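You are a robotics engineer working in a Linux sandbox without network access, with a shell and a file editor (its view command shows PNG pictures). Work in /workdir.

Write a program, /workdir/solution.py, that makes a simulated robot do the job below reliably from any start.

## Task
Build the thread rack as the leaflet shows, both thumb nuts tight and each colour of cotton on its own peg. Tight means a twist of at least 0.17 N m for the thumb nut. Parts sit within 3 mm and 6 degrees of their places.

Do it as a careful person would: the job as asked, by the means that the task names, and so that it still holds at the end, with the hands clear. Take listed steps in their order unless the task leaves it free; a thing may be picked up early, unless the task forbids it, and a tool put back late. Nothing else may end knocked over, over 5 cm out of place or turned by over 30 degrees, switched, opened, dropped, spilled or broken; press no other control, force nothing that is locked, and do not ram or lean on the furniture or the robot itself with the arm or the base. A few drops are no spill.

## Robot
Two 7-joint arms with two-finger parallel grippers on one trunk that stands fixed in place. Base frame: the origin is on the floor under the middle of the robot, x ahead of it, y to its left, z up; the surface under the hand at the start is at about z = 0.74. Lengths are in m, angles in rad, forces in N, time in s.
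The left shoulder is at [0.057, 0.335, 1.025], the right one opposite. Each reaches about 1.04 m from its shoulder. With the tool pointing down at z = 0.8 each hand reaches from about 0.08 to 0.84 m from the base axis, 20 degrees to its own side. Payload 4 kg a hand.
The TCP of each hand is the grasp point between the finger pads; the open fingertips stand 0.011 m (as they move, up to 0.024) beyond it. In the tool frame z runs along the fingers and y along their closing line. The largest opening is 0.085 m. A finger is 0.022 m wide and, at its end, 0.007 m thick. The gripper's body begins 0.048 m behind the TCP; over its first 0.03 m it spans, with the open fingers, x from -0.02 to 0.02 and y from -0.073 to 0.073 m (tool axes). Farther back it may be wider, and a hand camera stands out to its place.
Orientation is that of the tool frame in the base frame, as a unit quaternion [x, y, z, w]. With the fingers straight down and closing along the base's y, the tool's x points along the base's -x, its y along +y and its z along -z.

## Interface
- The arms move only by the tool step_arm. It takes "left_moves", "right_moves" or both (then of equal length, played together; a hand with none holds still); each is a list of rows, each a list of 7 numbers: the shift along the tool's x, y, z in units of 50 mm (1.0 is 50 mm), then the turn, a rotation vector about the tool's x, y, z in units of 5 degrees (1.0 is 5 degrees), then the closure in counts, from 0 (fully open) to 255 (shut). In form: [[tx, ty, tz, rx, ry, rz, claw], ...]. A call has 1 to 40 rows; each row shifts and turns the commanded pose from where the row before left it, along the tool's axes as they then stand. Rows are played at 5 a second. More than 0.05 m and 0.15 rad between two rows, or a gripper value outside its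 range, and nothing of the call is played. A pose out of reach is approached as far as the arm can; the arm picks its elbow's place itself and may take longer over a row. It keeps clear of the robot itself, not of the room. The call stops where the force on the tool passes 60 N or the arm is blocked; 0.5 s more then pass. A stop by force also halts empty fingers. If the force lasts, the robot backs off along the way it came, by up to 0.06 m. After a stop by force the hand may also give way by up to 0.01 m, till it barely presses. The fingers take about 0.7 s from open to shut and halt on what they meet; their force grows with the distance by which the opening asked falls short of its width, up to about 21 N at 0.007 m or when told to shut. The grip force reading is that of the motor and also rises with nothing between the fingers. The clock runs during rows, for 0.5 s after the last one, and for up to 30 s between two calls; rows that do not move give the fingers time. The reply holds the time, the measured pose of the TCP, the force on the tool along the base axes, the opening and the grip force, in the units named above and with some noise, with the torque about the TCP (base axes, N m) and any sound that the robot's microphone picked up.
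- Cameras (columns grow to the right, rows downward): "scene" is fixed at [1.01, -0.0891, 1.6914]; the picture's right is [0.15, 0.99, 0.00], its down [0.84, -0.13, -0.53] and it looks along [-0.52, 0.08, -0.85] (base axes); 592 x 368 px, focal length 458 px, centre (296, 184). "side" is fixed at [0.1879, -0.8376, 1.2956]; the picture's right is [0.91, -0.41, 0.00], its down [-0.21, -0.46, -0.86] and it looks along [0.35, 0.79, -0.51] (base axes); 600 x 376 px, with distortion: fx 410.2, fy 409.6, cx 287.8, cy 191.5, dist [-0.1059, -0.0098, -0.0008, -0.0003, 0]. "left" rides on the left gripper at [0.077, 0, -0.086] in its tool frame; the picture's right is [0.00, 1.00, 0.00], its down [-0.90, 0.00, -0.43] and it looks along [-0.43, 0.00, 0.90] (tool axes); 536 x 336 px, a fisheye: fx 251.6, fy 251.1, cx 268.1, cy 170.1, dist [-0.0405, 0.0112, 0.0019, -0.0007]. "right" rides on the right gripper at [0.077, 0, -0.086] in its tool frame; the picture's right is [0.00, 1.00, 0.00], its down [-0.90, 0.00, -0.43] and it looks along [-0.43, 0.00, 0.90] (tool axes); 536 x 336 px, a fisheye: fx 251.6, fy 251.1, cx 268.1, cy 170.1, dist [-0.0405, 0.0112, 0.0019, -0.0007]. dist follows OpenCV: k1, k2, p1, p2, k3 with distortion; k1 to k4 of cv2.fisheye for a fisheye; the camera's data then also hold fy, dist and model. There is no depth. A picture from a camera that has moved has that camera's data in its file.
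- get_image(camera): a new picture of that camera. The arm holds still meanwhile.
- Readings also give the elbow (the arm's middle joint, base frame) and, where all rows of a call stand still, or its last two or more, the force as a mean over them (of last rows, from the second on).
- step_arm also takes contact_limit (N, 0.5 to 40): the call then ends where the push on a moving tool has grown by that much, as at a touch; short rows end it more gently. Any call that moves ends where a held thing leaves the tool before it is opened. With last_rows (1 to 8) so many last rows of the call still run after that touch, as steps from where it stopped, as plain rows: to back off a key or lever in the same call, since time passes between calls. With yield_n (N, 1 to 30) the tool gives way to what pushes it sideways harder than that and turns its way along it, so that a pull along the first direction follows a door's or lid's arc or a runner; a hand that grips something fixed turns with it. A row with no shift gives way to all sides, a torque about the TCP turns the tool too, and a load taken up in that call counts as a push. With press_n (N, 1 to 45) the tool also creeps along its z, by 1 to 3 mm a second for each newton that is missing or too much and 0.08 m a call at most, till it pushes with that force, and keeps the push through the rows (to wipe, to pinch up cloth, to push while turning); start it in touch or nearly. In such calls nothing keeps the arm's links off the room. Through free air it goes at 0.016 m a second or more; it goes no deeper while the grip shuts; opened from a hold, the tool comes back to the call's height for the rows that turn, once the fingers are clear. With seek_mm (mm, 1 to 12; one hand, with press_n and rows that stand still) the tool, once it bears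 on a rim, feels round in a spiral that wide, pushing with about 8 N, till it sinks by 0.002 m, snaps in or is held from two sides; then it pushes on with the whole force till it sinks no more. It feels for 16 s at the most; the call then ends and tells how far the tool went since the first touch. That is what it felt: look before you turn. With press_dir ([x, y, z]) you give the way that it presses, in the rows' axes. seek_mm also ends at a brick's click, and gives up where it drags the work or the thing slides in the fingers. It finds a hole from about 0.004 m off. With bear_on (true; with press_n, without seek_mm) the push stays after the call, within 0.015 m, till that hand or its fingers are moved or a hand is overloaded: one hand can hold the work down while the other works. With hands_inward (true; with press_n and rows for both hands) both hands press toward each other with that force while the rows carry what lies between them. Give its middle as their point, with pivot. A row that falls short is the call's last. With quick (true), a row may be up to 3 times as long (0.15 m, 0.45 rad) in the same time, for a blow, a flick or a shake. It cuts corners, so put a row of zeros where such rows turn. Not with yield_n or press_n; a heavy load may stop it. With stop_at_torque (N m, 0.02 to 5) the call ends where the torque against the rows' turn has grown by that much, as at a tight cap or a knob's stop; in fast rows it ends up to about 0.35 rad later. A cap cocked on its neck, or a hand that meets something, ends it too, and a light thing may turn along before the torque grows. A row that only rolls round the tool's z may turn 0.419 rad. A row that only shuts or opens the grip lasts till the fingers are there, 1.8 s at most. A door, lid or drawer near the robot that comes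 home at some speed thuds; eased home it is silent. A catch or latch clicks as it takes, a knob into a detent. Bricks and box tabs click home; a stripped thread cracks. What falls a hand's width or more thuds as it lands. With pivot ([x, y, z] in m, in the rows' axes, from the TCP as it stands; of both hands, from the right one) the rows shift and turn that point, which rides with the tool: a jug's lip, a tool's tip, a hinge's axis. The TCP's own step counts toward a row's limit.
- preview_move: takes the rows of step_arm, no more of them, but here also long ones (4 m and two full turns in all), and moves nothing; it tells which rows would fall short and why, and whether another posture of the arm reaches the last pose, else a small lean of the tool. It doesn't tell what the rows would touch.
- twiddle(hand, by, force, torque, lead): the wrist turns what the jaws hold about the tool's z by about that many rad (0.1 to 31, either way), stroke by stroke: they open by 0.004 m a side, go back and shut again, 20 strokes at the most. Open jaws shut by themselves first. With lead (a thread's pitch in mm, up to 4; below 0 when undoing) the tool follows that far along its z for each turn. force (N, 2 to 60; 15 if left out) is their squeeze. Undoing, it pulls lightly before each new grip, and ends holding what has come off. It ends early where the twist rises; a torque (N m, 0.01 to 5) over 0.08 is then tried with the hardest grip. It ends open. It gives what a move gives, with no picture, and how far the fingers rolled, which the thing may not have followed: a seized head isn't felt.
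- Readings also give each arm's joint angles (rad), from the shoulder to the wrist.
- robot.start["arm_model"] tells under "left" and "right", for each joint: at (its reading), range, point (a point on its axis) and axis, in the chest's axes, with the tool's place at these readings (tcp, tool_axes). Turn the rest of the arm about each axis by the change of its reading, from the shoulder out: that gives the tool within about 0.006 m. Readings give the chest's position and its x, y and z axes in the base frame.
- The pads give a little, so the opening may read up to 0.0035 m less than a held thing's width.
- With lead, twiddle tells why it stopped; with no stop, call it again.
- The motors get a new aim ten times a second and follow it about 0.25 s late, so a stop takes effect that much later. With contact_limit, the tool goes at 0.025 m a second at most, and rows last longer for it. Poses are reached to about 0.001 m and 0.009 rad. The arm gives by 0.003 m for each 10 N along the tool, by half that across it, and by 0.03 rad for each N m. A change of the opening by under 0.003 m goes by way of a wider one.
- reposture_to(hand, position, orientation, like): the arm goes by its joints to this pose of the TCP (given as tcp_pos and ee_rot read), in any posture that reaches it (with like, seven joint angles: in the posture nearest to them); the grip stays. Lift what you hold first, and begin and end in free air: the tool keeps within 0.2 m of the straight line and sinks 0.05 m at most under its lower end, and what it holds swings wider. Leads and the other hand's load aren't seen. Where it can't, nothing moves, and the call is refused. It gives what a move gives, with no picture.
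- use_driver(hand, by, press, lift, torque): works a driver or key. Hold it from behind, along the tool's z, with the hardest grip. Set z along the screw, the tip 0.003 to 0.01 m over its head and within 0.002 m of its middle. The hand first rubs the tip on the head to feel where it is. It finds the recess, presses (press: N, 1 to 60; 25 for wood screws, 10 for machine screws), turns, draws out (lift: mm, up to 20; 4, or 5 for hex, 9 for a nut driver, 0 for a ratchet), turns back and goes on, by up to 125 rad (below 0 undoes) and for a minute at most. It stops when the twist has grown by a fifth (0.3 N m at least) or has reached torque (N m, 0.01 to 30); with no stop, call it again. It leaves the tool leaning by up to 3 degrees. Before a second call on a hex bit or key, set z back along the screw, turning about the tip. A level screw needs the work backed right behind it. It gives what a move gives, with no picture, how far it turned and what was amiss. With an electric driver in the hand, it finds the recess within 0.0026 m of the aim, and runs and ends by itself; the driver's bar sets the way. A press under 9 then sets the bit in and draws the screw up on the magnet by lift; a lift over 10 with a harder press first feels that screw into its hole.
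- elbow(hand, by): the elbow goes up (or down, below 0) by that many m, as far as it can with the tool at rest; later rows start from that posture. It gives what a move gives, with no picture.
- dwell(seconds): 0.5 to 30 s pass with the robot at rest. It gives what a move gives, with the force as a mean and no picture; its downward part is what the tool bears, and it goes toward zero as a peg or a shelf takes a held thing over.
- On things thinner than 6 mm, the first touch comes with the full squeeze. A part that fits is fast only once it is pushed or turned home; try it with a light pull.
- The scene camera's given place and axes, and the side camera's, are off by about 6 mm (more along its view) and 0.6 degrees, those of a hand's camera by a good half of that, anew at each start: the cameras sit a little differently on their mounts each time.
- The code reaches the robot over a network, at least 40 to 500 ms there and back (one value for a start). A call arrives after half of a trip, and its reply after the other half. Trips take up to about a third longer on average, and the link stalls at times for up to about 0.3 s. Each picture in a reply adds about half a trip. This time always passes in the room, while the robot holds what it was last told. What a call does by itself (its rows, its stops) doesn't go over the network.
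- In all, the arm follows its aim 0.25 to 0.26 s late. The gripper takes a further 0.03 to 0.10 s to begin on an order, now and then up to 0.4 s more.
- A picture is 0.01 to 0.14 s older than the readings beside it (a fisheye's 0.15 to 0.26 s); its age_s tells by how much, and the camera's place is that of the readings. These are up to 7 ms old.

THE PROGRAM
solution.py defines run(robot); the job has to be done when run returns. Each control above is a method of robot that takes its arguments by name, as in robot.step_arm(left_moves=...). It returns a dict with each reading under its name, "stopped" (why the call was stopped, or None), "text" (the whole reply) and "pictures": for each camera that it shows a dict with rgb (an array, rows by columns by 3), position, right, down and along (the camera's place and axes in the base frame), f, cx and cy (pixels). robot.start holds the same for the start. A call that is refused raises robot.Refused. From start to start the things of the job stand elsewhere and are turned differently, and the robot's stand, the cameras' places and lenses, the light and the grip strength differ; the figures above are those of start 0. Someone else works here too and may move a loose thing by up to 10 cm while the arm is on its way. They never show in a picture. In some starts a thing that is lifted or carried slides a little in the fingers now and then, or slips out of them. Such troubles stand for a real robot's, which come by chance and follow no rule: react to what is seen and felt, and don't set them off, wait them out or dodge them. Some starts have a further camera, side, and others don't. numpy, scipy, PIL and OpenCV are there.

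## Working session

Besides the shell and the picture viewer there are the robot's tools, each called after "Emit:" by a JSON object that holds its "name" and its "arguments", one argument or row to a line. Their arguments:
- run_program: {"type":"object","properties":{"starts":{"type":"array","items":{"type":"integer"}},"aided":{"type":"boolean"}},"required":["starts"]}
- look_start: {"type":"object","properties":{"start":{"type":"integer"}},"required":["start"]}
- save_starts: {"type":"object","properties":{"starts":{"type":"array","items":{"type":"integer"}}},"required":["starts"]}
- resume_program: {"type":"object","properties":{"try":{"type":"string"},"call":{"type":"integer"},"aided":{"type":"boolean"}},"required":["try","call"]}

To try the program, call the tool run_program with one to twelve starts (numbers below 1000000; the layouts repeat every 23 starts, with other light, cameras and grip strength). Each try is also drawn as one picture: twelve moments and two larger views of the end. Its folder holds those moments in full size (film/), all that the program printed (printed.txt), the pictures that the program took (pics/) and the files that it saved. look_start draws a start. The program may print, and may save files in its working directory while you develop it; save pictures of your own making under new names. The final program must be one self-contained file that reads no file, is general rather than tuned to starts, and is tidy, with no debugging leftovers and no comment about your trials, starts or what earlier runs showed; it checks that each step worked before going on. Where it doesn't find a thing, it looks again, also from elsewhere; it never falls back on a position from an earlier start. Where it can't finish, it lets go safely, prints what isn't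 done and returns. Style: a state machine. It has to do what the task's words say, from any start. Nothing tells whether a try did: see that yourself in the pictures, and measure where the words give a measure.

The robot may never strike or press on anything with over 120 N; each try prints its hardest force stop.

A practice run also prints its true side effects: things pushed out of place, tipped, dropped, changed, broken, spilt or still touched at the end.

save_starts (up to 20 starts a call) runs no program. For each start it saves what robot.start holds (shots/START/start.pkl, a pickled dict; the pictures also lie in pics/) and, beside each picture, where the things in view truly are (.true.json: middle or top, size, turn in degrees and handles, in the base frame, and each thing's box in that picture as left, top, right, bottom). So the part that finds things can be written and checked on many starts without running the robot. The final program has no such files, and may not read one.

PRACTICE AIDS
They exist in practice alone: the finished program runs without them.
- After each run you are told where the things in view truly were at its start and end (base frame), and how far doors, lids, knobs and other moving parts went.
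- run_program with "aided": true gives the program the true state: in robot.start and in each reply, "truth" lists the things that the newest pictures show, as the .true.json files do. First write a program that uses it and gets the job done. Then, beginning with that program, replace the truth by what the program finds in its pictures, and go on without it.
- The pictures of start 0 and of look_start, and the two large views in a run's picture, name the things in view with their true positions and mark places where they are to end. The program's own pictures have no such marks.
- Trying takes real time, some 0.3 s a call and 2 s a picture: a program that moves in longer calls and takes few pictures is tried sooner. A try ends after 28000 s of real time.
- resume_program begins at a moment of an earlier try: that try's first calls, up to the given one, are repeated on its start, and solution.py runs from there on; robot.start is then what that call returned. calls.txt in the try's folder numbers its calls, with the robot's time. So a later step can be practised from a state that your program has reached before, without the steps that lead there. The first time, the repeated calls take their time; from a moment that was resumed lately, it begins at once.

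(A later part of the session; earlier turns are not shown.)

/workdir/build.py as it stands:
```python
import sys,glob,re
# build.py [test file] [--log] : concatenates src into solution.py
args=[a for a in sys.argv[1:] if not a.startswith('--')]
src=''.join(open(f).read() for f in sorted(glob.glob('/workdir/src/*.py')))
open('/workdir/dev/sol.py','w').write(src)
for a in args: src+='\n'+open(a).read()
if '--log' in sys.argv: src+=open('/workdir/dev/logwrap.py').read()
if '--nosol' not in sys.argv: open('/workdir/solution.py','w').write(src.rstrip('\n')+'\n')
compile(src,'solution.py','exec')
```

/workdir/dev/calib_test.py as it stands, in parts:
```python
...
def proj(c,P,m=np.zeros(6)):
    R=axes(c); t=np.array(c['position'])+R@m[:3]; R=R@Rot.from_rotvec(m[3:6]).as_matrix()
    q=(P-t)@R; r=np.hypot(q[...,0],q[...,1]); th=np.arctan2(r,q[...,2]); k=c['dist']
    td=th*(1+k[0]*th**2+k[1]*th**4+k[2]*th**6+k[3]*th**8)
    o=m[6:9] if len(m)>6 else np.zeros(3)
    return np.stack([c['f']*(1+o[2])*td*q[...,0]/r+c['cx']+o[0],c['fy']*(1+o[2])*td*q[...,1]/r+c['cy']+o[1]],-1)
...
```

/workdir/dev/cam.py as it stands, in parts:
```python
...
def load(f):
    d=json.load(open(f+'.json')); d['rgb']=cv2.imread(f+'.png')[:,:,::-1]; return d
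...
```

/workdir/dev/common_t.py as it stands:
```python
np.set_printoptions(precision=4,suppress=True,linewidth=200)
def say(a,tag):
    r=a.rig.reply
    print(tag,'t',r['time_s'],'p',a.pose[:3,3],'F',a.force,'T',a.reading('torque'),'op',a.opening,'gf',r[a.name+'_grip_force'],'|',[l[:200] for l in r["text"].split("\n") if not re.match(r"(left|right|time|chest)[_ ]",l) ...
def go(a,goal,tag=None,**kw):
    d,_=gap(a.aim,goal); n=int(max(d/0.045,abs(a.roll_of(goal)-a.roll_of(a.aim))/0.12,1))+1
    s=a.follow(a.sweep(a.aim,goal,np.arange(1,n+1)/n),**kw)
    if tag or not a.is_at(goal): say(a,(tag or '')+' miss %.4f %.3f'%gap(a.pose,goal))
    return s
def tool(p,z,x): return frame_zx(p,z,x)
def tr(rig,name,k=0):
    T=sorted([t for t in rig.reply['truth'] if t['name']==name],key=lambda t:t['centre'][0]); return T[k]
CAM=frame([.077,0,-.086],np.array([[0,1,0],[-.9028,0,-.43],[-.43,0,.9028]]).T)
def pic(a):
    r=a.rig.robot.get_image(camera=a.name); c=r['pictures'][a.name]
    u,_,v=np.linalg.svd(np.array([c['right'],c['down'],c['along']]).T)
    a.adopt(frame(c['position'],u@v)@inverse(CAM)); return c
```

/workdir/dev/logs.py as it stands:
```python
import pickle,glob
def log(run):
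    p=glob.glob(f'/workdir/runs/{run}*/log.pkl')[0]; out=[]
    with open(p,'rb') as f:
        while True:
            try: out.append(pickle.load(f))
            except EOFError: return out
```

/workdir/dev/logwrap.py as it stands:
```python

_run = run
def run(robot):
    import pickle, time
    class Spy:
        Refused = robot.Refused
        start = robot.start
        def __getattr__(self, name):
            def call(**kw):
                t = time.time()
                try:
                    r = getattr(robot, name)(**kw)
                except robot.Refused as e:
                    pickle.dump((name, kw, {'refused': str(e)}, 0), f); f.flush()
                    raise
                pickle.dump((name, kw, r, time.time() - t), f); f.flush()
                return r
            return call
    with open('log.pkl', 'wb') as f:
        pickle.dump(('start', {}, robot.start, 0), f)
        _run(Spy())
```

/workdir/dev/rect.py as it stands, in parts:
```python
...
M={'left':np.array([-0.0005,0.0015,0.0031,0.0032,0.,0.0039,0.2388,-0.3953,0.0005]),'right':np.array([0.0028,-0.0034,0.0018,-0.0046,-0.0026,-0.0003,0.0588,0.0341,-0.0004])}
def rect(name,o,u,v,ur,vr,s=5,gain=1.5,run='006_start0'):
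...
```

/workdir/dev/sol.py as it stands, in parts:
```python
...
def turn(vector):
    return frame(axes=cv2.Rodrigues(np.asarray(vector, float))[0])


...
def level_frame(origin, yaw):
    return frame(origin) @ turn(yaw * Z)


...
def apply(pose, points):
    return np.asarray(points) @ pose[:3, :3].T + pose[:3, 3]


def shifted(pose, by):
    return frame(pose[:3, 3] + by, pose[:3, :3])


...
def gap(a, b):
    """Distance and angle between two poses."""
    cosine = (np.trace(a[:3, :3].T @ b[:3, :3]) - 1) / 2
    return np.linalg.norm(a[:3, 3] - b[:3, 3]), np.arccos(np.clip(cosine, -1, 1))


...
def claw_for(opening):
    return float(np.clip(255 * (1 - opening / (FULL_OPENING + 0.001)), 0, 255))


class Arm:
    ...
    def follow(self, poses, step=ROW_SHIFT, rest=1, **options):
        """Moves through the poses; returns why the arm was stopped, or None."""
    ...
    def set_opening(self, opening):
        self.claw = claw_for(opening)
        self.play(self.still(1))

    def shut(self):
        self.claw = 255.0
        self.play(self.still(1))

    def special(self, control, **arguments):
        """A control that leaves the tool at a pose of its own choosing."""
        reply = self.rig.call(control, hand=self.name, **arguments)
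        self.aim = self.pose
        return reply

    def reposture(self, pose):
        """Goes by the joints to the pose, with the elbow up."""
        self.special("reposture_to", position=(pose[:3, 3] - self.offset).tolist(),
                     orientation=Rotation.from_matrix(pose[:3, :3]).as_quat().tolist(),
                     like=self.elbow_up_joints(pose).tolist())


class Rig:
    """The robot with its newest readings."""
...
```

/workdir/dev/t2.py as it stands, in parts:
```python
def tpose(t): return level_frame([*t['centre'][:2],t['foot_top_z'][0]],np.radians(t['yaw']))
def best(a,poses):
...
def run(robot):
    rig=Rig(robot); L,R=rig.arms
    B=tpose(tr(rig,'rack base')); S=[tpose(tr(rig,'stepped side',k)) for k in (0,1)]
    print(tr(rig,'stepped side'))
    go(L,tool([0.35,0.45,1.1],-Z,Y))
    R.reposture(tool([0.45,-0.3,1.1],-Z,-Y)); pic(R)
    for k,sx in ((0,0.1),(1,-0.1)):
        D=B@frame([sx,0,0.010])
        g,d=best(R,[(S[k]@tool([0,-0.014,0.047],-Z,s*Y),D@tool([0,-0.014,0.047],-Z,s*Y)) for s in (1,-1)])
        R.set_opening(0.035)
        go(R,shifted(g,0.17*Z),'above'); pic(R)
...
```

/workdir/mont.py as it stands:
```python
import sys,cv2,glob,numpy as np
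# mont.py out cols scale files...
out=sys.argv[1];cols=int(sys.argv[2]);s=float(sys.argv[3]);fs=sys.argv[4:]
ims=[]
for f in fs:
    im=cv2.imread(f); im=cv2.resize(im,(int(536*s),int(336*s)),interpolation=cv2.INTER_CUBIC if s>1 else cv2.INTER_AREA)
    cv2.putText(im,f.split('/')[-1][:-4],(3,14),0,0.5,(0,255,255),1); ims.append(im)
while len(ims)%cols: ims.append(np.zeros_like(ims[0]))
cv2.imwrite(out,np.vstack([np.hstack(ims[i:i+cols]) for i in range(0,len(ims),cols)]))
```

View /workdir/v/m.png

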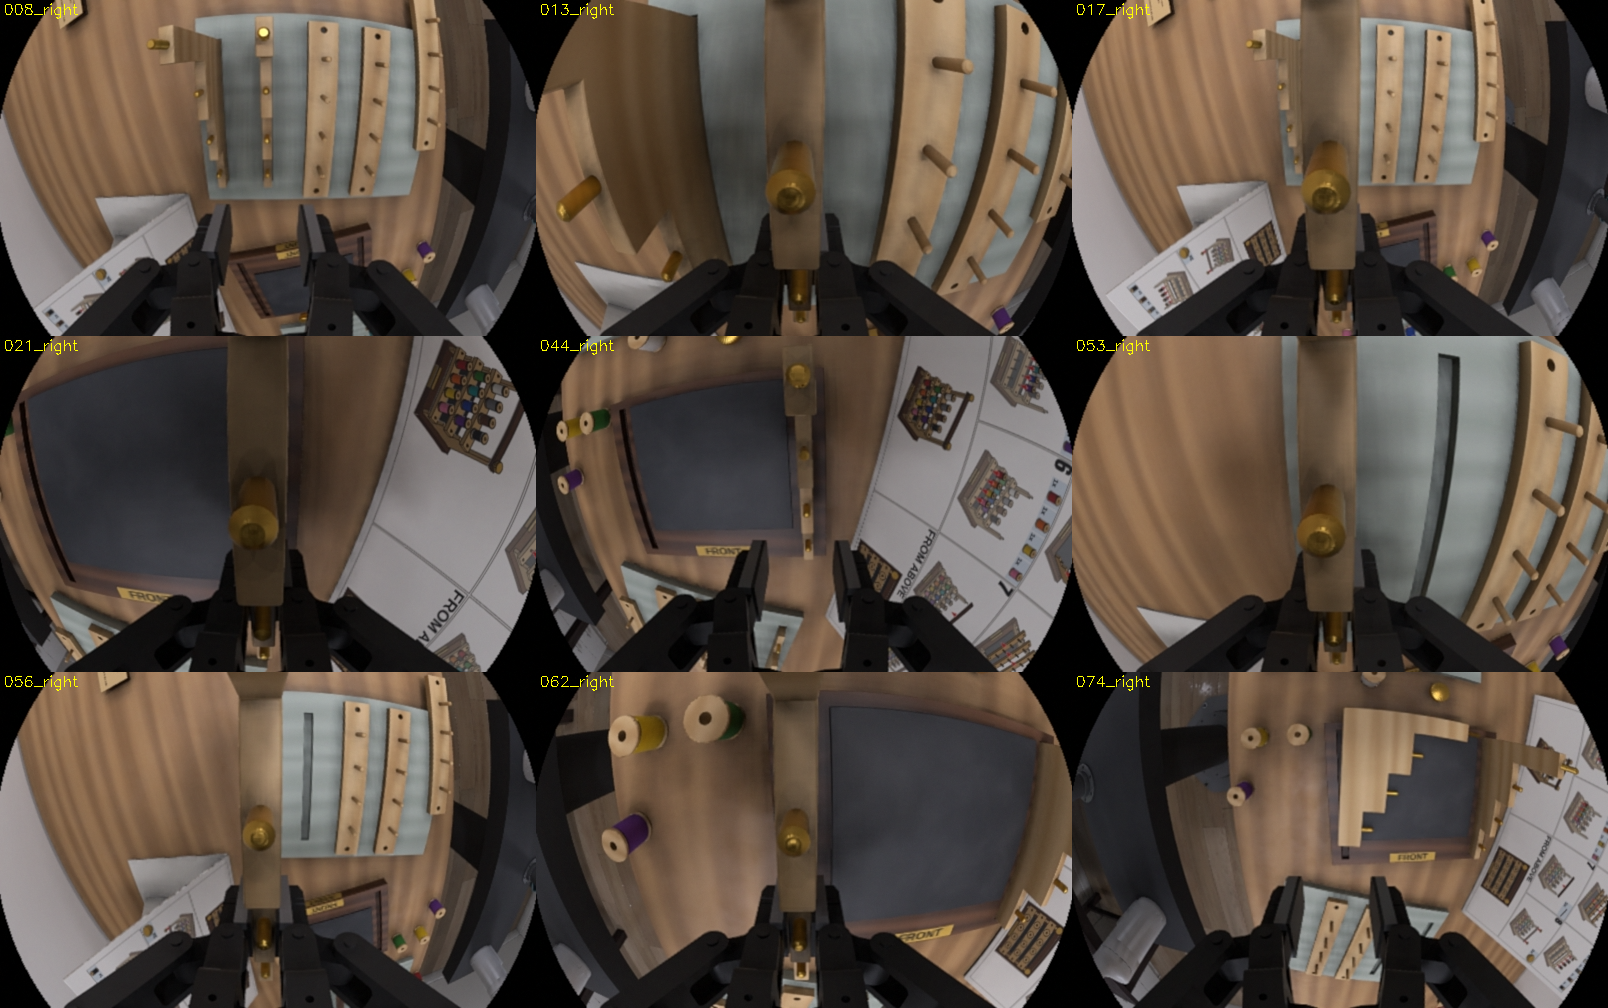

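```bash
cd /workdir
cat > dev/q1.py <<'E'
import sys; sys.path.insert(0,'/workdir/dev')
from rect import *
def facing(name,o,s=8,gain=1.5,r=25):
    c=load(f'runs/006_start0/pics/'+name); d=np.array(o)-c['position']; print(name,np.linalg.norm(d),np.degrees(np.arcsin(-d[2]/np.linalg.norm(d))))
    d/=np.linalg.norm(d); u=np.cross(d,[0,0,1]); u/=np.linalg.norm(u); v=np.cross(u,d)
    return rect(name,o,u,v,(-r,r),(-r,r),s=s,gain=gain)
o=[0.6205,0.1035,0.750]
ims=[facing(n,o) for n in ['079_left','089_left','067_right','057_right','092_left','086_left','095_left','100_left']]
cv2.imwrite('v/a.png',np.vstack([np.hstack(ims[:4]),np.hstack(ims[4:])]))
E
python3 dev/q1.py
```

```text
079_left 0.1741401159985832 63.467592796869624
089_left 0.16831188312178083 35.27485047034729
067_right 0.23743794978899227 51.6083269265287
057_right 0.5362462494041333 36.053157582273165
092_left 0.34130083504146314 43.76999328387558
086_left 0.16059993773348735 49.8743463665005
095_left 0.35343375616938466 41.58830869833068
100_left 0.29748628539816757 52.750102170464295
```

View /workdir/v/a.png

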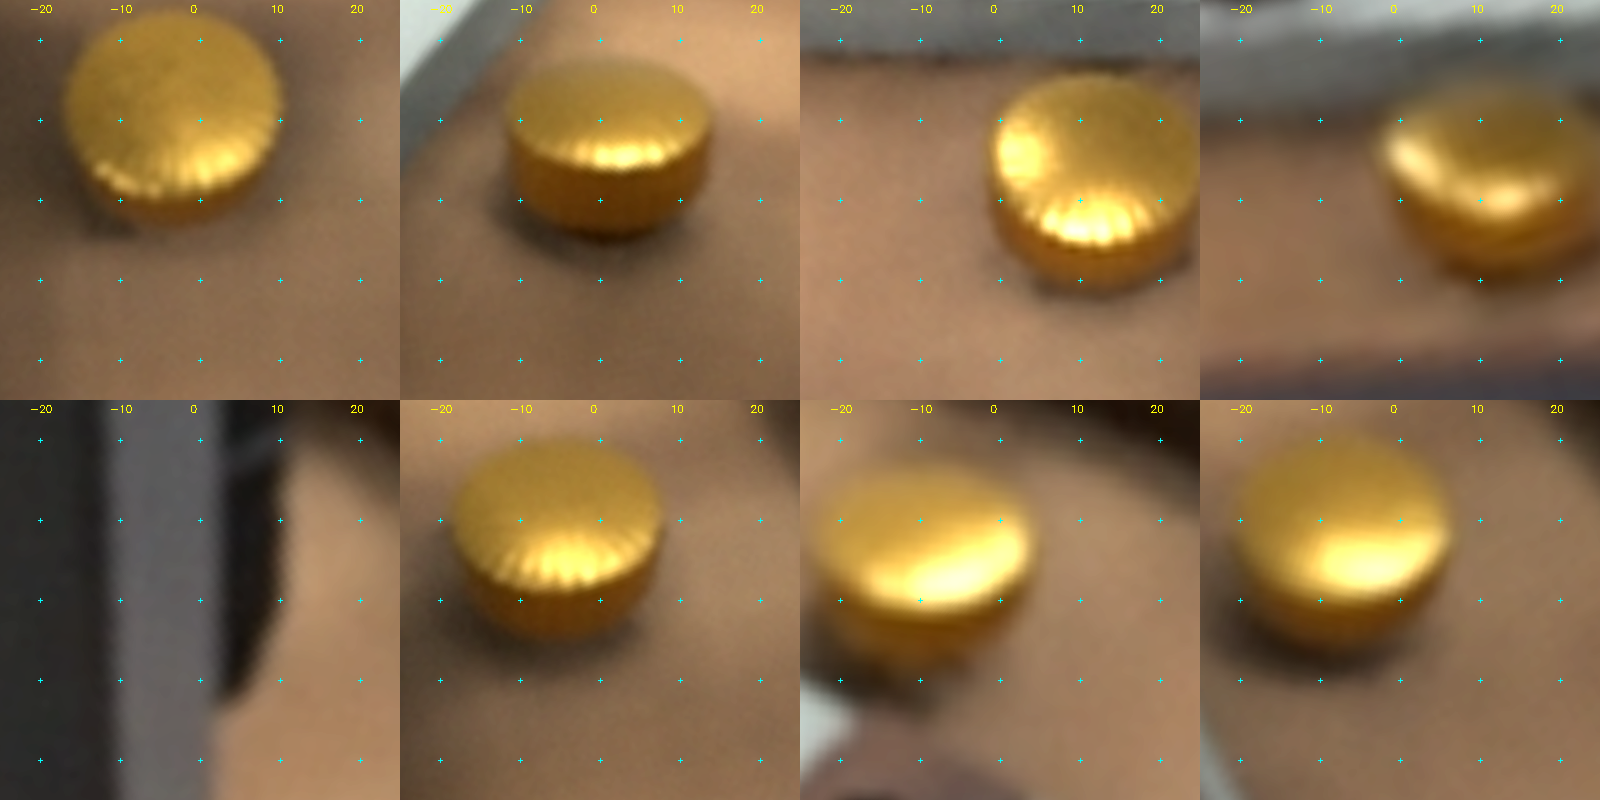

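```bash
cd /workdir && cat > dev/q1.py <<'E'
import sys; sys.path.insert(0,'/workdir/dev')
from rect import *
o=np.array([0.6205,0.1035,0.750]); obs=[]
for name,(a,b) in {'079_left':(-3.3,12),'089_left':(1,10.5),'067_right':(12.5,6),'086_left':(-5.3,10),'100_left':(-7.3,9.5)}.items():
    c=load(f'runs/006_start0/pics/'+name); d=o-c['position'];d/=np.linalg.norm(d); u=np.cross(d,[0,0,1]); u/=np.linalg.norm(u); v=np.cross(u,d)
    m=M[name.split('_')[1]]; obs.append((c,m,proj(c,o+a*u/1000+b*v/1000,m)))
r=least_squares(lambda P:np.concatenate([proj(c,P,m)-uv for c,m,uv in obs]),o); print(r.x,r.fun)
E
python3 dev/q1.py
```

```text
[0.6317 0.1062 0.7549] [ 0.5388 -0.0205 -0.2997 -0.2098 -0.9574 -1.4233  0.1361  1.1861 -0.2452  0.3167]
```

```bash
cd /workdir && sed -i 's/\[l\[:200\] for l in r\["text"\]/[l[:400 if "stopped in row" not in l else 70] for l in r["text"]/' dev/common_t.py && cat > dev/t3.py <<'E'
def tpose(t): return level_frame([*t['centre'][:2],t['foot_top_z'][0]],np.radians(t['yaw']))
def sides(rig): print([(t['centre'],t['yaw'],t['tilt'],t['foot_top_z']) for t in rig.reply['truth'] if 'side' in t['name'] or 'base' in t['name']])
def exact(a,g,n=3):
    for i in range(n):
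        a.follow([g],rest=2)
        if gap(a.pose,g)[0]<0.0005: break
def run(robot):
    rig=Rig(robot); L,R=rig.arms
    B=tpose(tr(rig,'rack base')); S=[tpose(tr(rig,'stepped side',k)) for k in (0,1)]
    go(L,tool([0.35,0.45,1.1],-Z,Y))
    R.reposture(tool([0.45,-0.3,1.1],-Z,-Y)); pic(R)
    g=tool([0.6317,0.1062,0.7655],-Z,-Y)
    R.set_opening(0.045)
    go(R,shifted(g,0.2*Z)); pic(R); R.follow([shifted(g,0.02*Z)]); exact(R,g); say(R,'at nut')
    R.shut(); say(R,'shut'); R.follow([shifted(g,0.2*Z)]); pic(R)
    go(R,tool([0.55,0.0,1.0],[0,1,-0.3],Z),'show')
    go(L,tool([0.45,0.16,0.96],[0.5,-1,-0.25],Z),'look'); pic(L)
    go(L,tool([0.40,0.06,0.95],[1,-0.2,-0.25],Z),'look'); pic(L)
    go(L,tool([0.35,0.45,1.1],-Z,Y))
    stud=apply(S[0],[0,0.078,0.181])
    d=tool(stud+0.0255*Z,-Z,-Y)
    go(R,shifted(d,0.1*Z),'over'); pic(R); exact(R,shifted(d,0.008*Z)); say(R,'near'); pic(R)
    R.follow([shifted(d,-0.012*Z)],contact_limit=3); say(R,'down'); sides(rig)
    R.follow([R.aim],rest=6,press_n=6); say(R,'press')
    R.special('twiddle',by=6.3,lead=1.0); say(R,'twiddle'); pic(R); sides(rig)
    for i in range(2):
        R.special('twiddle',by=25,lead=1.0,torque=0.25); say(R,'twiddle'); pic(R); sides(rig)
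    R.claw=claw_for(0.045); R.set_opening(0.045); R.follow([shifted(R.aim,0.1*Z)]); pic(R)
    # base by its wall
    g=B@tool([-0.1127,0,0.022+0.017],-Z,-Y)
    R.set_opening(0.019)
    go(R,shifted(g,0.3*Z)); R.follow([shifted(g,0.02*Z)]); exact(R,shifted(g,0.012*Z)); R.follow([g],contact_limit=5); say(R,'in slot')
    R.shut(); say(R,'wall')
E
cat >> dev/t3.py <<'E'
E
python3 - <<'E'
s=open('/workdir/dev/t3.py').read()
s=s.replace("g=B@tool([-0.1127,0,0.022+0.017],-Z,-Y)","g=B@tool([-0.1117,0,0.022+0.017],-Z,-Y)").replace("R.set_opening(0.019)","R.set_opening(0.0175)")
s+='''    R.follow([shifted(R.aim,-0.065*X)],step=0.008); say(R,'dragged'); sides(rig)
    R.follow([R.aim@turn(0.15*Z)]); say(R,'turned'); sides(rig)
    R.set_opening(0.018); R.follow([shifted(R.aim,0.25*Z)]); pic(R); sides(rig)
'''
open('/workdir/dev/t3.py','w').write(s)
E
python3 build.py dev/common_t.py dev/t3.py --log
```

```text
(no output)
```

Emit:
{"name": "run_program", "arguments": {
  "starts": [0],
  "aided": true
}}

```text
start 0: the program ran to its end; ended at 287 s after 49 calls; force stops 0; side effects: none; picture: runs/010_start0/film.png
truly, at the start (base frame, m): rack base middle [0.608, -0.041, 0.753], turned 2.0 degrees; red cotton reel middle [0.36, 0.251, 0.76], turned 168.0 degrees; orange cotton reel middle [0.368, 0.342, 0.76], turned -61.0 degrees; yellow cotton reel middle [0.396, 0.031, 0.76], turned 21.0 degrees; pink cotton reel middle [0.726, 0.242, 0.76], turned 141.0 degrees; green cotton reel middle [0.455, 0.033, 0.76], turned -75.0 degrees; teal cotton reel middle [0.466, 0.216, 0.776], turned -62.0 degrees; blue cotton reel middle [0.55, 0.256, 0.776], turned -29.0 degrees; purple cotton reel middle [0.371, -0.044, 0.76], turned -147.0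 degrees; white cotton reel middle [0.541, 0.114, 0.76], turned 15.0 degrees; grey cotton reel middle [0.405, 0.391, 0.76], turned 1.0 degrees; brown cotton reel middle [0.734, 0.336, 0.753], turned 84.0 degrees; black cotton reel middle [0.57, 0.403, 0.76], turned 166.0 degrees; dark tie bar middle [0.6, 0.255, 0.761], turned -90.0 degrees; stepped side middle [0.612, -0.353, 0.836], turned 167.0 degrees; stepped side middle [0.667, -0.365, 0.836], turned 167.0 degrees
truly, at the end (base frame, m): rack base middle [0.547, -0.042, 0.753], turned 0.0 degrees; red cotton reel middle [0.36, 0.251, 0.76], turned 168.0 degrees; orange cotton reel middle [0.368, 0.342, 0.76], turned -61.0 degrees; yellow cotton reel middle [0.388, 0.031, 0.76], turned 22.0 degrees; pink cotton reel middle [0.726, 0.242, 0.76], turned 141.0 degrees; green cotton reel middle [0.413, 0.035, 0.76], turned -86.0 degrees; teal cotton reel middle [0.466, 0.216, 0.776], turned -62.0 degrees; blue cotton reel middle [0.55, 0.256, 0.776], turned -29.0 degrees; purple cotton reel middle [0.371, -0.044, 0.76], turned -147.0 degrees; white cotton reel middle [0.541, 0.114, 0.76], turned 15.0 degrees; grey cotton reel middle [0.405, 0.391, 0.76], turned 1.0 degrees; brown cotton reel middle [0.734, 0.336, 0.753], turned 84.0 degrees; black cotton reel middle [0.57, 0.403, 0.76], turned 166.0 degrees; dark tie bar middle [0.6, 0.255, 0.761], turned -90.0 degrees; stepped side middle [0.612, -0.354, 0.836], turned 167.0 degrees; stepped side middle [0.667, -0.366, 0.836], turned 167.0 degrees
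.1 0.3] T [-0.02 -0.02  0.02] op 0.0849 gf 0.1 | []
over miss 0.0048 0.009 t 74.0 p [ 0.5991 -0.4302  1.052 ] F [-0.1 -0.1  0. ] T [ 0.01  0.   -0.02] op 0.0249 gf 20.7 | []
near t 79.7 p [ 0.5944 -0.4306  0.9604] F [-0.1   0.03 -0.52] T [0.02 0.02 0.03] op 0.0249 gf 20.5 | []
down t 82.4 p [ 0.5949 -0.4294  0.9462] F [ 0.9 -0.3  0.9] T [0.02 0.   0.03] op 0.0249 gf 21.3 | ['stopped in row 2 (right hand): the force on the tool changed by as muc']
[([0.608, -0.041, 0.753], 2.0, 0, [0.74, 0.766]), ([0.611, -0.354, 0.837], 167.0, 0, [0.746, 0.927]), ([0.667, -0.365, 0.836], 167.0, 0, [0.746, 0.927])]
press t 84.7 p [ 0.5951 -0.4295  0.9462] F [-0.23 -0.04  4.94] T [-0.01  0.08  0.02] op 0.0249 gf 20.6 | []
twiddle t 117.0 p [ 0.5946 -0.429   0.9449] F [-0.03  0.11 -0.24] T [ 0.04 -0.03 -0.01] op 0.0381 gf 0.0 | ['fingers rolled: 6.301', 'strokes: 4']
[([0.608, -0.041, 0.753], 2.0, 0, [0.74, 0.766]), ([0.612, -0.353, 0.836], 167.0, 0, [0.746, 0.927]), ([0.667, -0.365, 0.836], 167.0, 0, [0.746, 0.927])]
twiddle t 179.3 p [ 0.5932 -0.4297  0.9443] F [ 0.08 -0.03  0.21] T [0.   0.   0.02] op 0.0381 gf 0.1 | ['fingers rolled: 14.486', 'strokes: 6']
[([0.608, -0.041, 0.753], 2.0, 0, [0.74, 0.766]), ([0.612, -0.353, 0.836], 167.0, 0, [0.746, 0.927]), ([0.667, -0.365, 0.836], 167.0, 0, [0.746, 0.927])]
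twiddle t 251.1 p [ 0.5931 -0.4304  0.9412] F [-0.15 -0.2  -0.12] T [ 0.   -0.02  0.03] op 0.0378 gf 0.1 | ['fingers rolled: 15.708', 'strokes: 6']
[([0.608, -0.041, 0.753], 2.0, 0, [0.74, 0.766]), ([0.612, -0.354, 0.836], 167.0, 0, [0.746, 0.927]), ([0.667, -0.366, 0.836], 167.0, 0, [0.746, 0.927])]
in slot t 275.4 p [ 0.4966 -0.045   0.7795] F [-0.5  0.2 -0.5] T [-0.01  0.01  0.01] op 0.0178 gf 0.1 | []
wall t 276.7 p [ 0.4959 -0.0447  0.7801] F [-0.79 -0.2   0.26] T [ 0.01 -0.05  0.05] op 0.0151 gf 21.0 | []
dragged t 279.7 p [ 0.4372 -0.0436  0.7806] F [6.3 0.8 0.7] T [ 0.02 -0.13 -0.06] op 0.0151 gf 20.9 | []
[([0.55, -0.041, 0.753], 2.0, 0, [0.74, 0.766]), ([0.612, -0.354, 0.836], 167.0, 0, [0.746, 0.927]), ([0.667, -0.366, 0.836], 167.0, 0, [0.746, 0.927])]
turned t 281.2 p [ 0.4343 -0.0424  0.7806] F [3.1 3.1 0.1] T [ 0.02 -0.08  0.56] op 0.0167 gf 20.9 | []
[([0.547, -0.042, 0.753], 0.0, 0, [0.74, 0.766]), ([0.612, -0.354, 0.836], 167.0, 0, [0.746, 0.927]), ([0.667, -0.366, 0.836], 167.0, 0, [0.746, 0.927])]
[([0.547, -0.042, 0.753], 0.0, 0, [0.74, 0.766]), ([0.612, -0.354, 0.836], 167.0, 0, [0.746, 0.927]), ([0.667, -0.366, 0.836], 167.0, 0, [0.746, 0.927])]
```

```bash
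cd /workdir && head -8 runs/010_start0/printed.txt | cut -c1-250; ls runs/010_start0/pics/ | grep png | tr '\n' ' '; python3 mont.py v/m.png 3 1 $(ls runs/010_start0/pics/*.png | grep -v 000_ | sed -n '3,12p'); python3 - <<'E'
import sys; sys.path.insert(0,'dev')
from logs import *
for i,(n,kw,r,t) in enumerate(log('010')):
    if n=='twiddle': print(kw,round(t),{k:v for k,v in r.items() if k not in('truth','text') and not k.startswith('left')}); print(r['text'][-300:])
E
```

```text
 miss 0.0389 0.022 t 27.4 p [0.6183 0.0715 0.977 ] F [0.6 0.8 0.6] T [-0.01  0.   -0.01] op 0.0451 gf 0.0 | []
at nut t 35.1 p [0.6314 0.1072 0.7645] F [0.09 0.05 0.13] T [-0.02  0.01  0.02] op 0.0451 gf 0.0 | []
shut t 36.5 p [0.6314 0.1071 0.7642] F [ 0.2  -0.05  0.12] T [-0.01  0.03 -0.02] op 0.0249 gf 21.2 | []
show miss 0.0051 0.009 t 48.3 p [ 0.5531 -0.003   1.0028] F [ 0.  -0.2 -0.8] T [-0.02 -0.03 -0.01] op 0.0249 gf 20.9 | []
look miss 0.0011 0.003 t 56.5 p [0.4508 0.1599 0.9593] F [-0.4 -0.5 -0.2] T [ 0.02 -0.03  0.  ] op 0.0849 gf 0.1 | []
look miss 0.0996 0.896 t 58.9 p [0.4459 0.1481 0.9573] F [0.3 0.1 0.3] T [-0.02 -0.02  0.02] op 0.0849 gf 0.1 | []
over miss 0.0048 0.009 t 74.0 p [ 0.5991 -0.4302  1.052 ] F [-0.1 -0.1  0. ] T [ 0.01  0.   -0.02] op 0.0249 gf 20.7 | []
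near t 79.7 p [ 0.5944 -0.4306  0.9604] F [-0.1   0.03 -0.52] T [0.02 0.02 0.03] op 0.0249 gf 20.5 | []
000_left.png 000_right.png 000_scene.png 000_side.png 005_right.png 009_right.png 018_right.png 023_left.png 025_left.png 030_right.png 035_right.png 040_right.png 043_right.png 046_right.png 049_right.png 064_right.png {'hand': 'right', 'by': 6.3, 'lead': 1.0} 31 {'stopped': None, 'time_s': 117.0, 'right_tcp_pos': [0.5945, -0.4287, 0.9448], 'right_ee_rot': [-0.699, 0.715, 0.002, 0.002], 'right_force': [0.3, -0.3, -1.2], 'right_mean force': [-0.03, 0.11, -0.24], 'right_torque': [0.04, -0.03, -0.01], 'right_opening': 0.0381, 'right_grip_force': 0.0, 'right_joint angles': [-0.072, 0.635, 0.211, 1.299, -0.14, 1.223, -1.304], 'right_elbow': [0.3085, -0.3527, 1.3627], 'chest position': [0.0001, -0.0, 1.025], 'chest axes': [[1.0, 0.0, 0.0], [0.0, 1.0, 0.0], [0.0, 0.0, 1.0]], 'fingers rolled': 6.301, 'strokes': 4, 'pictures': {}}
03, -0.01]
right_opening: 0.0381
right_grip_force: 0.0
right_joint angles: [-0.072, 0.635, 0.211, 1.299, -0.14, 1.223, -1.304]
right_elbow: [0.3085, -0.3527, 1.3627]
chest position: [0.0001, -0.0, 1.025]
chest axes: [[1.0, 0.0, 0.0], [0.0, 1.0, 0.0], [0.0, 0.0, 1.0]]
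fingers rolled: 6.301
strokes: 4
{'hand': 'right', 'by': 25, 'lead': 1.0, 'torque': 0.25} 53 {'stopped': None, 'time_s': 179.3, 'right_tcp_pos': [0.5931, -0.4293, 0.9442], 'right_ee_rot': [0.183, 0.983, 0.004, 0.003], 'right_force': [0.7, 0.7, 0.9], 'right_mean force': [0.08, -0.03, 0.21], 'right_torque': [0.0, 0.0, 0.02], 'right_opening': 0.0381, 'right_grip_force': 0.1, 'right_joint angles': [0.23, 0.712, 0.792, 1.33, -0.515, 1.299, -2.937], 'right_elbow': [0.3339, -0.2736, 1.3364], 'chest position': [0.0001, -0.0, 1.025], 'chest axes': [[1.0, 0.0, 0.0], [0.0, 1.0, 0.0], [0.0, 0.0, 1.0]], 'fingers rolled': 14.486, 'strokes': 6, 'pictures': {}}
 0.0, 0.02]
right_opening: 0.0381
right_grip_force: 0.1
right_joint angles: [0.23, 0.712, 0.792, 1.33, -0.515, 1.299, -2.937]
right_elbow: [0.3339, -0.2736, 1.3364]
chest position: [0.0001, -0.0, 1.025]
chest axes: [[1.0, 0.0, 0.0], [0.0, 1.0, 0.0], [0.0, 0.0, 1.0]]
fingers rolled: 14.486
strokes: 6
{'hand': 'right', 'by': 25, 'lead': 1.0, 'torque': 0.25} 66 {'stopped': None, 'time_s': 251.1, 'right_tcp_pos': [0.5931, -0.4295, 0.9417], 'right_ee_rot': [0.185, 0.983, -0.001, 0.008], 'right_force': [-0.5, 0.1, -0.3], 'right_mean force': [-0.15, -0.2, -0.12], 'right_torque': [0.0, -0.02, 0.03], 'right_opening': 0.0378, 'right_grip_force': 0.1, 'right_joint angles': [0.26, 0.721, 0.834, 1.349, -0.536, 1.285, -2.923], 'right_elbow': [0.3333, -0.2647, 1.3389], 'chest position': [0.0001, -0.0, 1.025], 'chest axes': [[1.0, 0.0, 0.0], [0.0, 1.0, 0.0], [0.0, 0.0, 1.0]], 'fingers rolled': 15.708, 'strokes': 6, 'pictures': {}}
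.02, 0.03]
right_opening: 0.0378
right_grip_force: 0.1
right_joint angles: [0.26, 0.721, 0.834, 1.349, -0.536, 1.285, -2.923]
right_elbow: [0.3333, -0.2647, 1.3389]
chest position: [0.0001, -0.0, 1.025]
chest axes: [[1.0, 0.0, 0.0], [0.0, 1.0, 0.0], [0.0, 0.0, 1.0]]
fingers rolled: 15.708
strokes: 6
```

View /workdir/v/m.png

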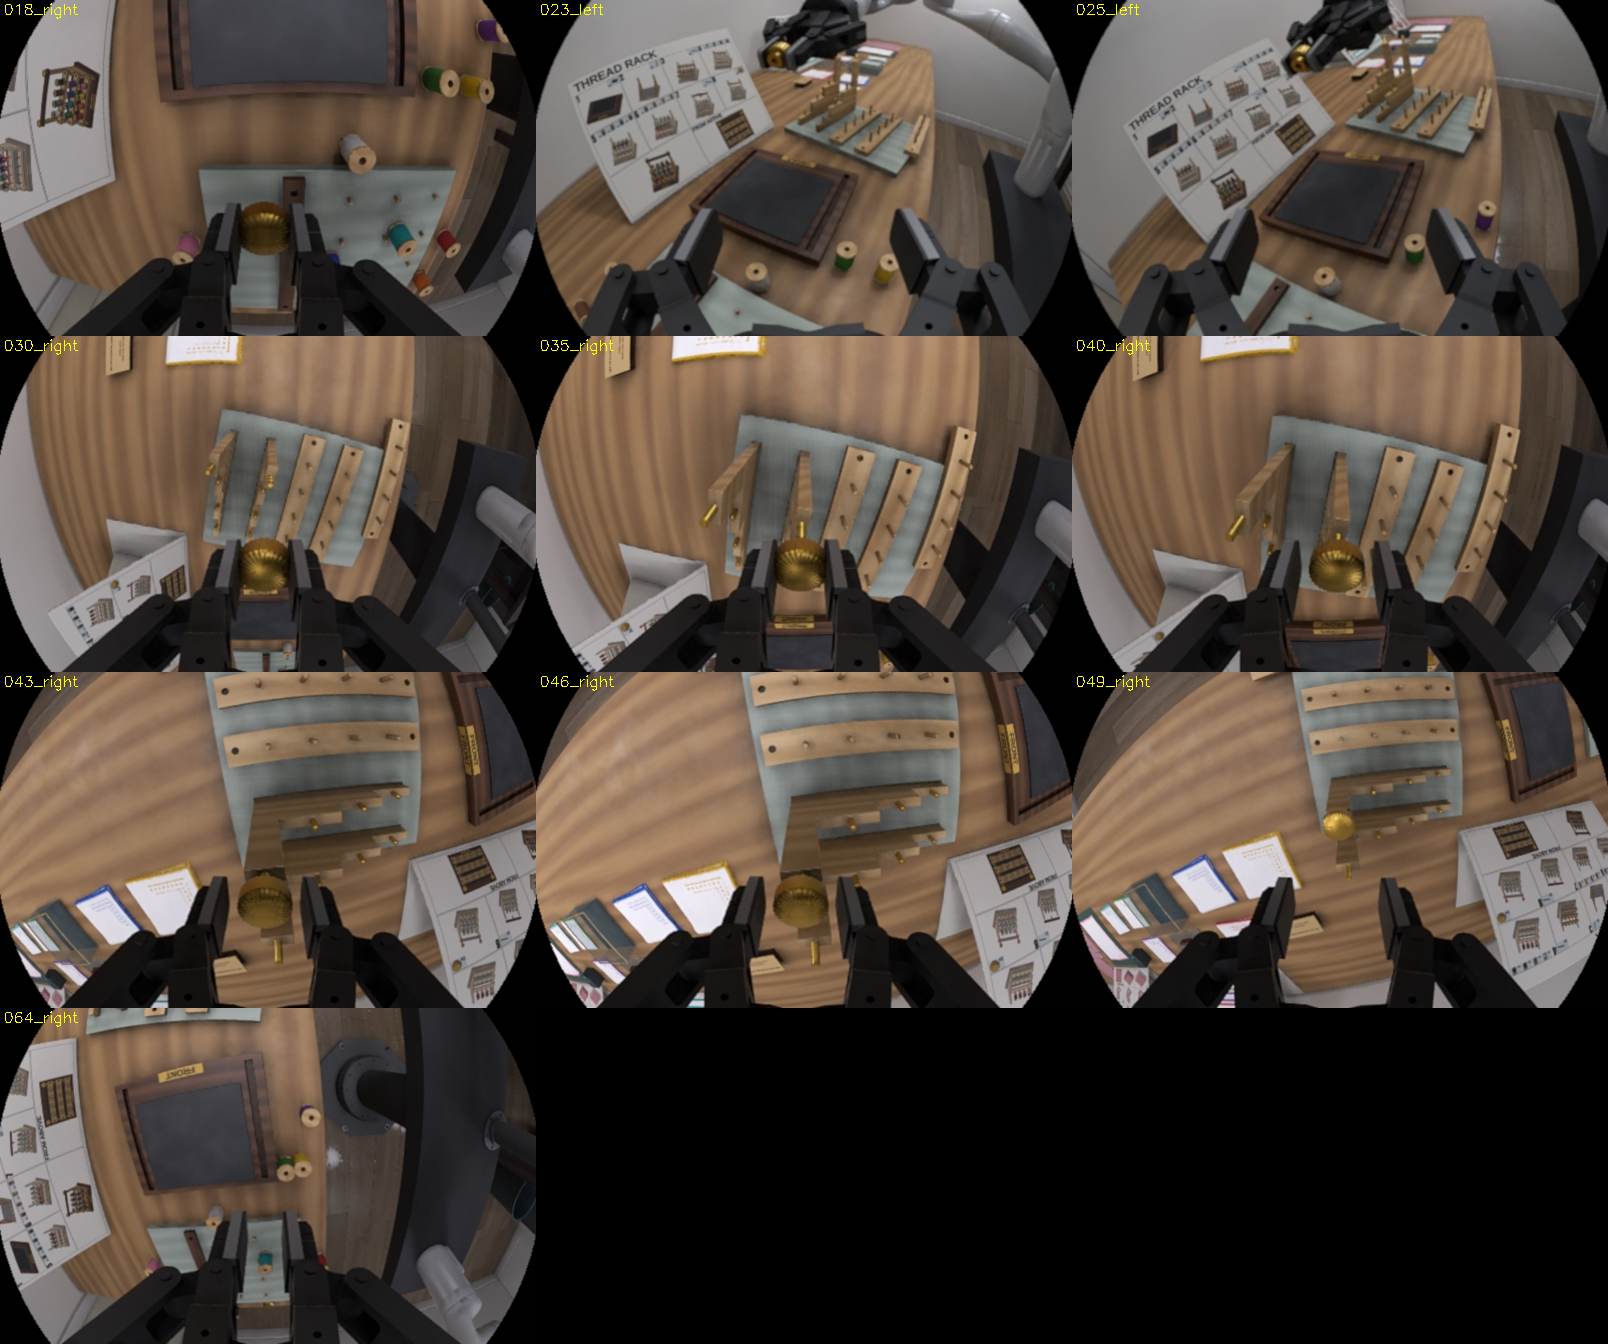

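```bash
cd /workdir
python3 - <<'E'
import sys; sys.path.insert(0,'dev')
from logs import *
import numpy as np
np.set_printoptions(precision=3,suppress=True,linewidth=200)
for run,ids in (('010',range(2,9)),('009',range(12,17))):
  Lg=log(run)
  for i in ids:
    n,kw,r,t=Lg[i]
    if 'right_tcp_pos' in r:
        print(i,n,r['time_s'],r['right_tcp_pos'],r['right_joint angles'],r['stopped'],len(kw.get('right_moves',[])))
        if len(kw.get('right_moves',[]))>5: print(np.array(kw['right_moves']))
E
python3 - <<'E'
import cv2,numpy as np
ims=[cv2.resize(cv2.imread(f'/workdir/runs/010_start0/pics/{n}.png')[y:y+110,x:x+110],None,fx=3.5,fy=3.5,interpolation=cv2.INTER_CUBIC) for n,x,y in [('023_left',195,5),('025_left',180,5),('035_right',212,170),('040_right',212,170),('043_right',212,170),('046_right',212,170),('049_right',212,110),('018_right',212,170)]]
cv2.imwrite('/workdir/v/a.png',np.clip(np.vstack([np.hstack(ims[:4]),np.hstack(ims[4:])])*1.6,0,255))
E
```

```text
2 reposture_to 21.0 [0.4499, -0.3, 1.1] [0.12, 0.183, 0.058, 1.48, -0.01, 1.475, -1.634] None 0
4 step_arm 23.2 [0.4499, -0.3, 1.0999] [0.12, 0.183, 0.058, 1.48, -0.01, 1.477, -1.632] None 1
5 step_arm 27.4 [0.6181, 0.0717, 0.9774] [0.623, 1.19, 0.026, 0.037, -0.024, 1.911, -2.171] None 12
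[[ -0.739  -0.33    0.245  -0.002   0.     -0.392 121.57 ]
 [ -0.727  -0.355   0.245  -0.002  -0.     -0.291 121.57 ]
 [ -0.718  -0.374   0.244  -0.002  -0.     -0.194 121.57 ]
 [ -0.711  -0.386   0.244  -0.002  -0.     -0.107 121.57 ]
 [ -0.708  -0.392   0.244  -0.002  -0.     -0.028 121.57 ]
 [ -0.707  -0.394   0.244  -0.002  -0.      0.041 121.57 ]
 [ -0.708  -0.392   0.244  -0.002  -0.      0.102 121.57 ]
 [ -0.712  -0.385   0.244  -0.002  -0.      0.155 121.57 ]
 [ -0.717  -0.376   0.244  -0.002  -0.      0.201 121.57 ]
 [ -0.723  -0.363   0.244  -0.002   0.      0.241 121.57 ]
 [ -0.731  -0.348   0.244  -0.002   0.      0.276 121.57 ]
 [  0.      0.      0.      0.      0.      0.    121.57 ]]
7 step_arm 30.5 [0.6325, 0.1088, 0.7826] [0.653, 1.339, 0.021, 0.323, -0.026, 1.484, -2.213] None 6
[[ -0.137  -0.055   0.769  -0.008   0.002   0.048 121.57 ]
 [ -0.137  -0.055   0.768  -0.008   0.002   0.048 121.57 ]
 [ -0.138  -0.055   0.768  -0.008   0.002   0.048 121.57 ]
 [ -0.138  -0.055   0.768  -0.008   0.002   0.048 121.57 ]
 [ -0.139  -0.055   0.768  -0.008   0.002   0.048 121.57 ]
 [  0.      0.      0.      0.      0.      0.    121.57 ]]
8 step_arm 32.0 [0.6317, 0.1094, 0.7628] [0.656, 1.346, 0.024, 0.374, -0.024, 1.422, -2.222] None 3
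12 step_arm 36.5 [0.6158, -0.3393, 1.0018] [0.031, 0.623, 0.103, 1.124, -0.065, 1.398, -1.73] None 6
[[ -0.002   0.001  -0.76    0.001   0.002   0.003 255.   ]
 [ -0.001   0.001  -0.76    0.001   0.002   0.003 255.   ]
 [ -0.001   0.001  -0.76    0.001   0.002   0.003 255.   ]
 [ -0.001   0.001  -0.76    0.001   0.002   0.003 255.   ]
 [ -0.001   0.001  -0.76    0.001   0.002   0.003 255.   ]
 [  0.      0.      0.      0.      0.      0.    255.   ]]
14 step_arm 43.2 [0.6933, -0.0914, 1.0069] [0.347, 1.134, -0.356, 0.084, 0.347, 1.92, 0.744] None 27
[[ -0.12   -0.011  -0.002  -0.      0.     -0.801 255.   ]
 [ -0.119  -0.019  -0.002  -0.      0.     -0.801 255.   ]
 [ -0.236  -0.055  -0.003  -0.      0.     -1.599 255.   ]
 [ -0.226  -0.087  -0.003  -0.      0.     -1.596 255.   ]
 [ -0.212  -0.117  -0.003  -0.      0.     -1.593 255.   ]
 [ -0.193  -0.146  -0.003  -0.001   0.     -1.589 255.   ]
 [ -0.171  -0.171  -0.003  -0.001   0.     -1.586 255.   ]
 [ -0.146  -0.193  -0.003  -0.001  -0.     -1.582 255.   ]
 [ -0.118  -0.211  -0.003  -0.001  -0.     -1.578 255.   ]
 [ -0.088  -0.225  -0.003  -0.001  -0.     -1.574 255.   ]
 [ -0.056  -0.235  -0.003  -0.     -0.     -1.571 255.   ]
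 [ -0.024  -0.241  -0.003  -0.     -0.     -1.567 255.   ]
 [  0.009  -0.242  -0.003  -0.     -0.     -1.563 255.   ]
 [  0.042  -0.238  -0.003  -0.     -0.     -1.559 255.   ]
 [  0.074  -0.23   -0.003  -0.     -0.     -1.555 255.   ]
 [  0.105  -0.218  -0.003  -0.     -0.     -1.551 255.   ]
 [  0.133  -0.202  -0.003  -0.     -0.001  -1.547 255.   ]
 [  0.159  -0.182  -0.003  -0.     -0.001  -1.544 255.   ]
 [  0.182  -0.159  -0.004  -0.     -0.001  -1.54  255.   ]
 [  0.202  -0.133  -0.004   0.     -0.001  -1.536 255.   ]
 [  0.218  -0.105  -0.004   0.     -0.001  -1.532 255.   ]
 [  0.23   -0.075  -0.004   0.     -0.     -1.529 255.   ]
 [  0.238  -0.044  -0.004   0.     -0.     -1.525 255.   ]
 [  0.242  -0.012  -0.004   0.     -0.     -1.522 255.   ]
 [  0.241   0.02   -0.004   0.     -0.     -1.518 255.   ]
 [  0.236   0.052  -0.004   0.     -0.     -1.515 255.   ]
 [  0.      0.      0.      0.      0.      0.    255.   ]]
15 step_arm 46.0 [0.7082, -0.0531, 0.8151] [0.332, 1.236, -0.339, 0.497, 0.319, 1.435, 1.121] None 8
[[  0.168  -0.023   0.759   0.023  -0.004  -1.113 255.   ]
 [  0.169  -0.005   0.759   0.023  -0.004  -1.113 255.   ]
 [  0.169   0.013   0.759   0.023  -0.004  -1.113 255.   ]
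 [  0.167   0.031   0.759   0.023  -0.004  -1.113 255.   ]
 [  0.164   0.048   0.759   0.023  -0.004  -1.113 255.   ]
 [  0.      0.      0.      0.      0.      0.    255.   ]
 [  0.      0.      0.      0.      0.      0.    255.   ]
 [  0.      0.      0.      0.      0.      0.    255.   ]][ WARN:0@0.130] global loadsave.cpp:1063 imwrite_ Unsupported depth image for selected encoder is fallbacked to CV_8U.
```

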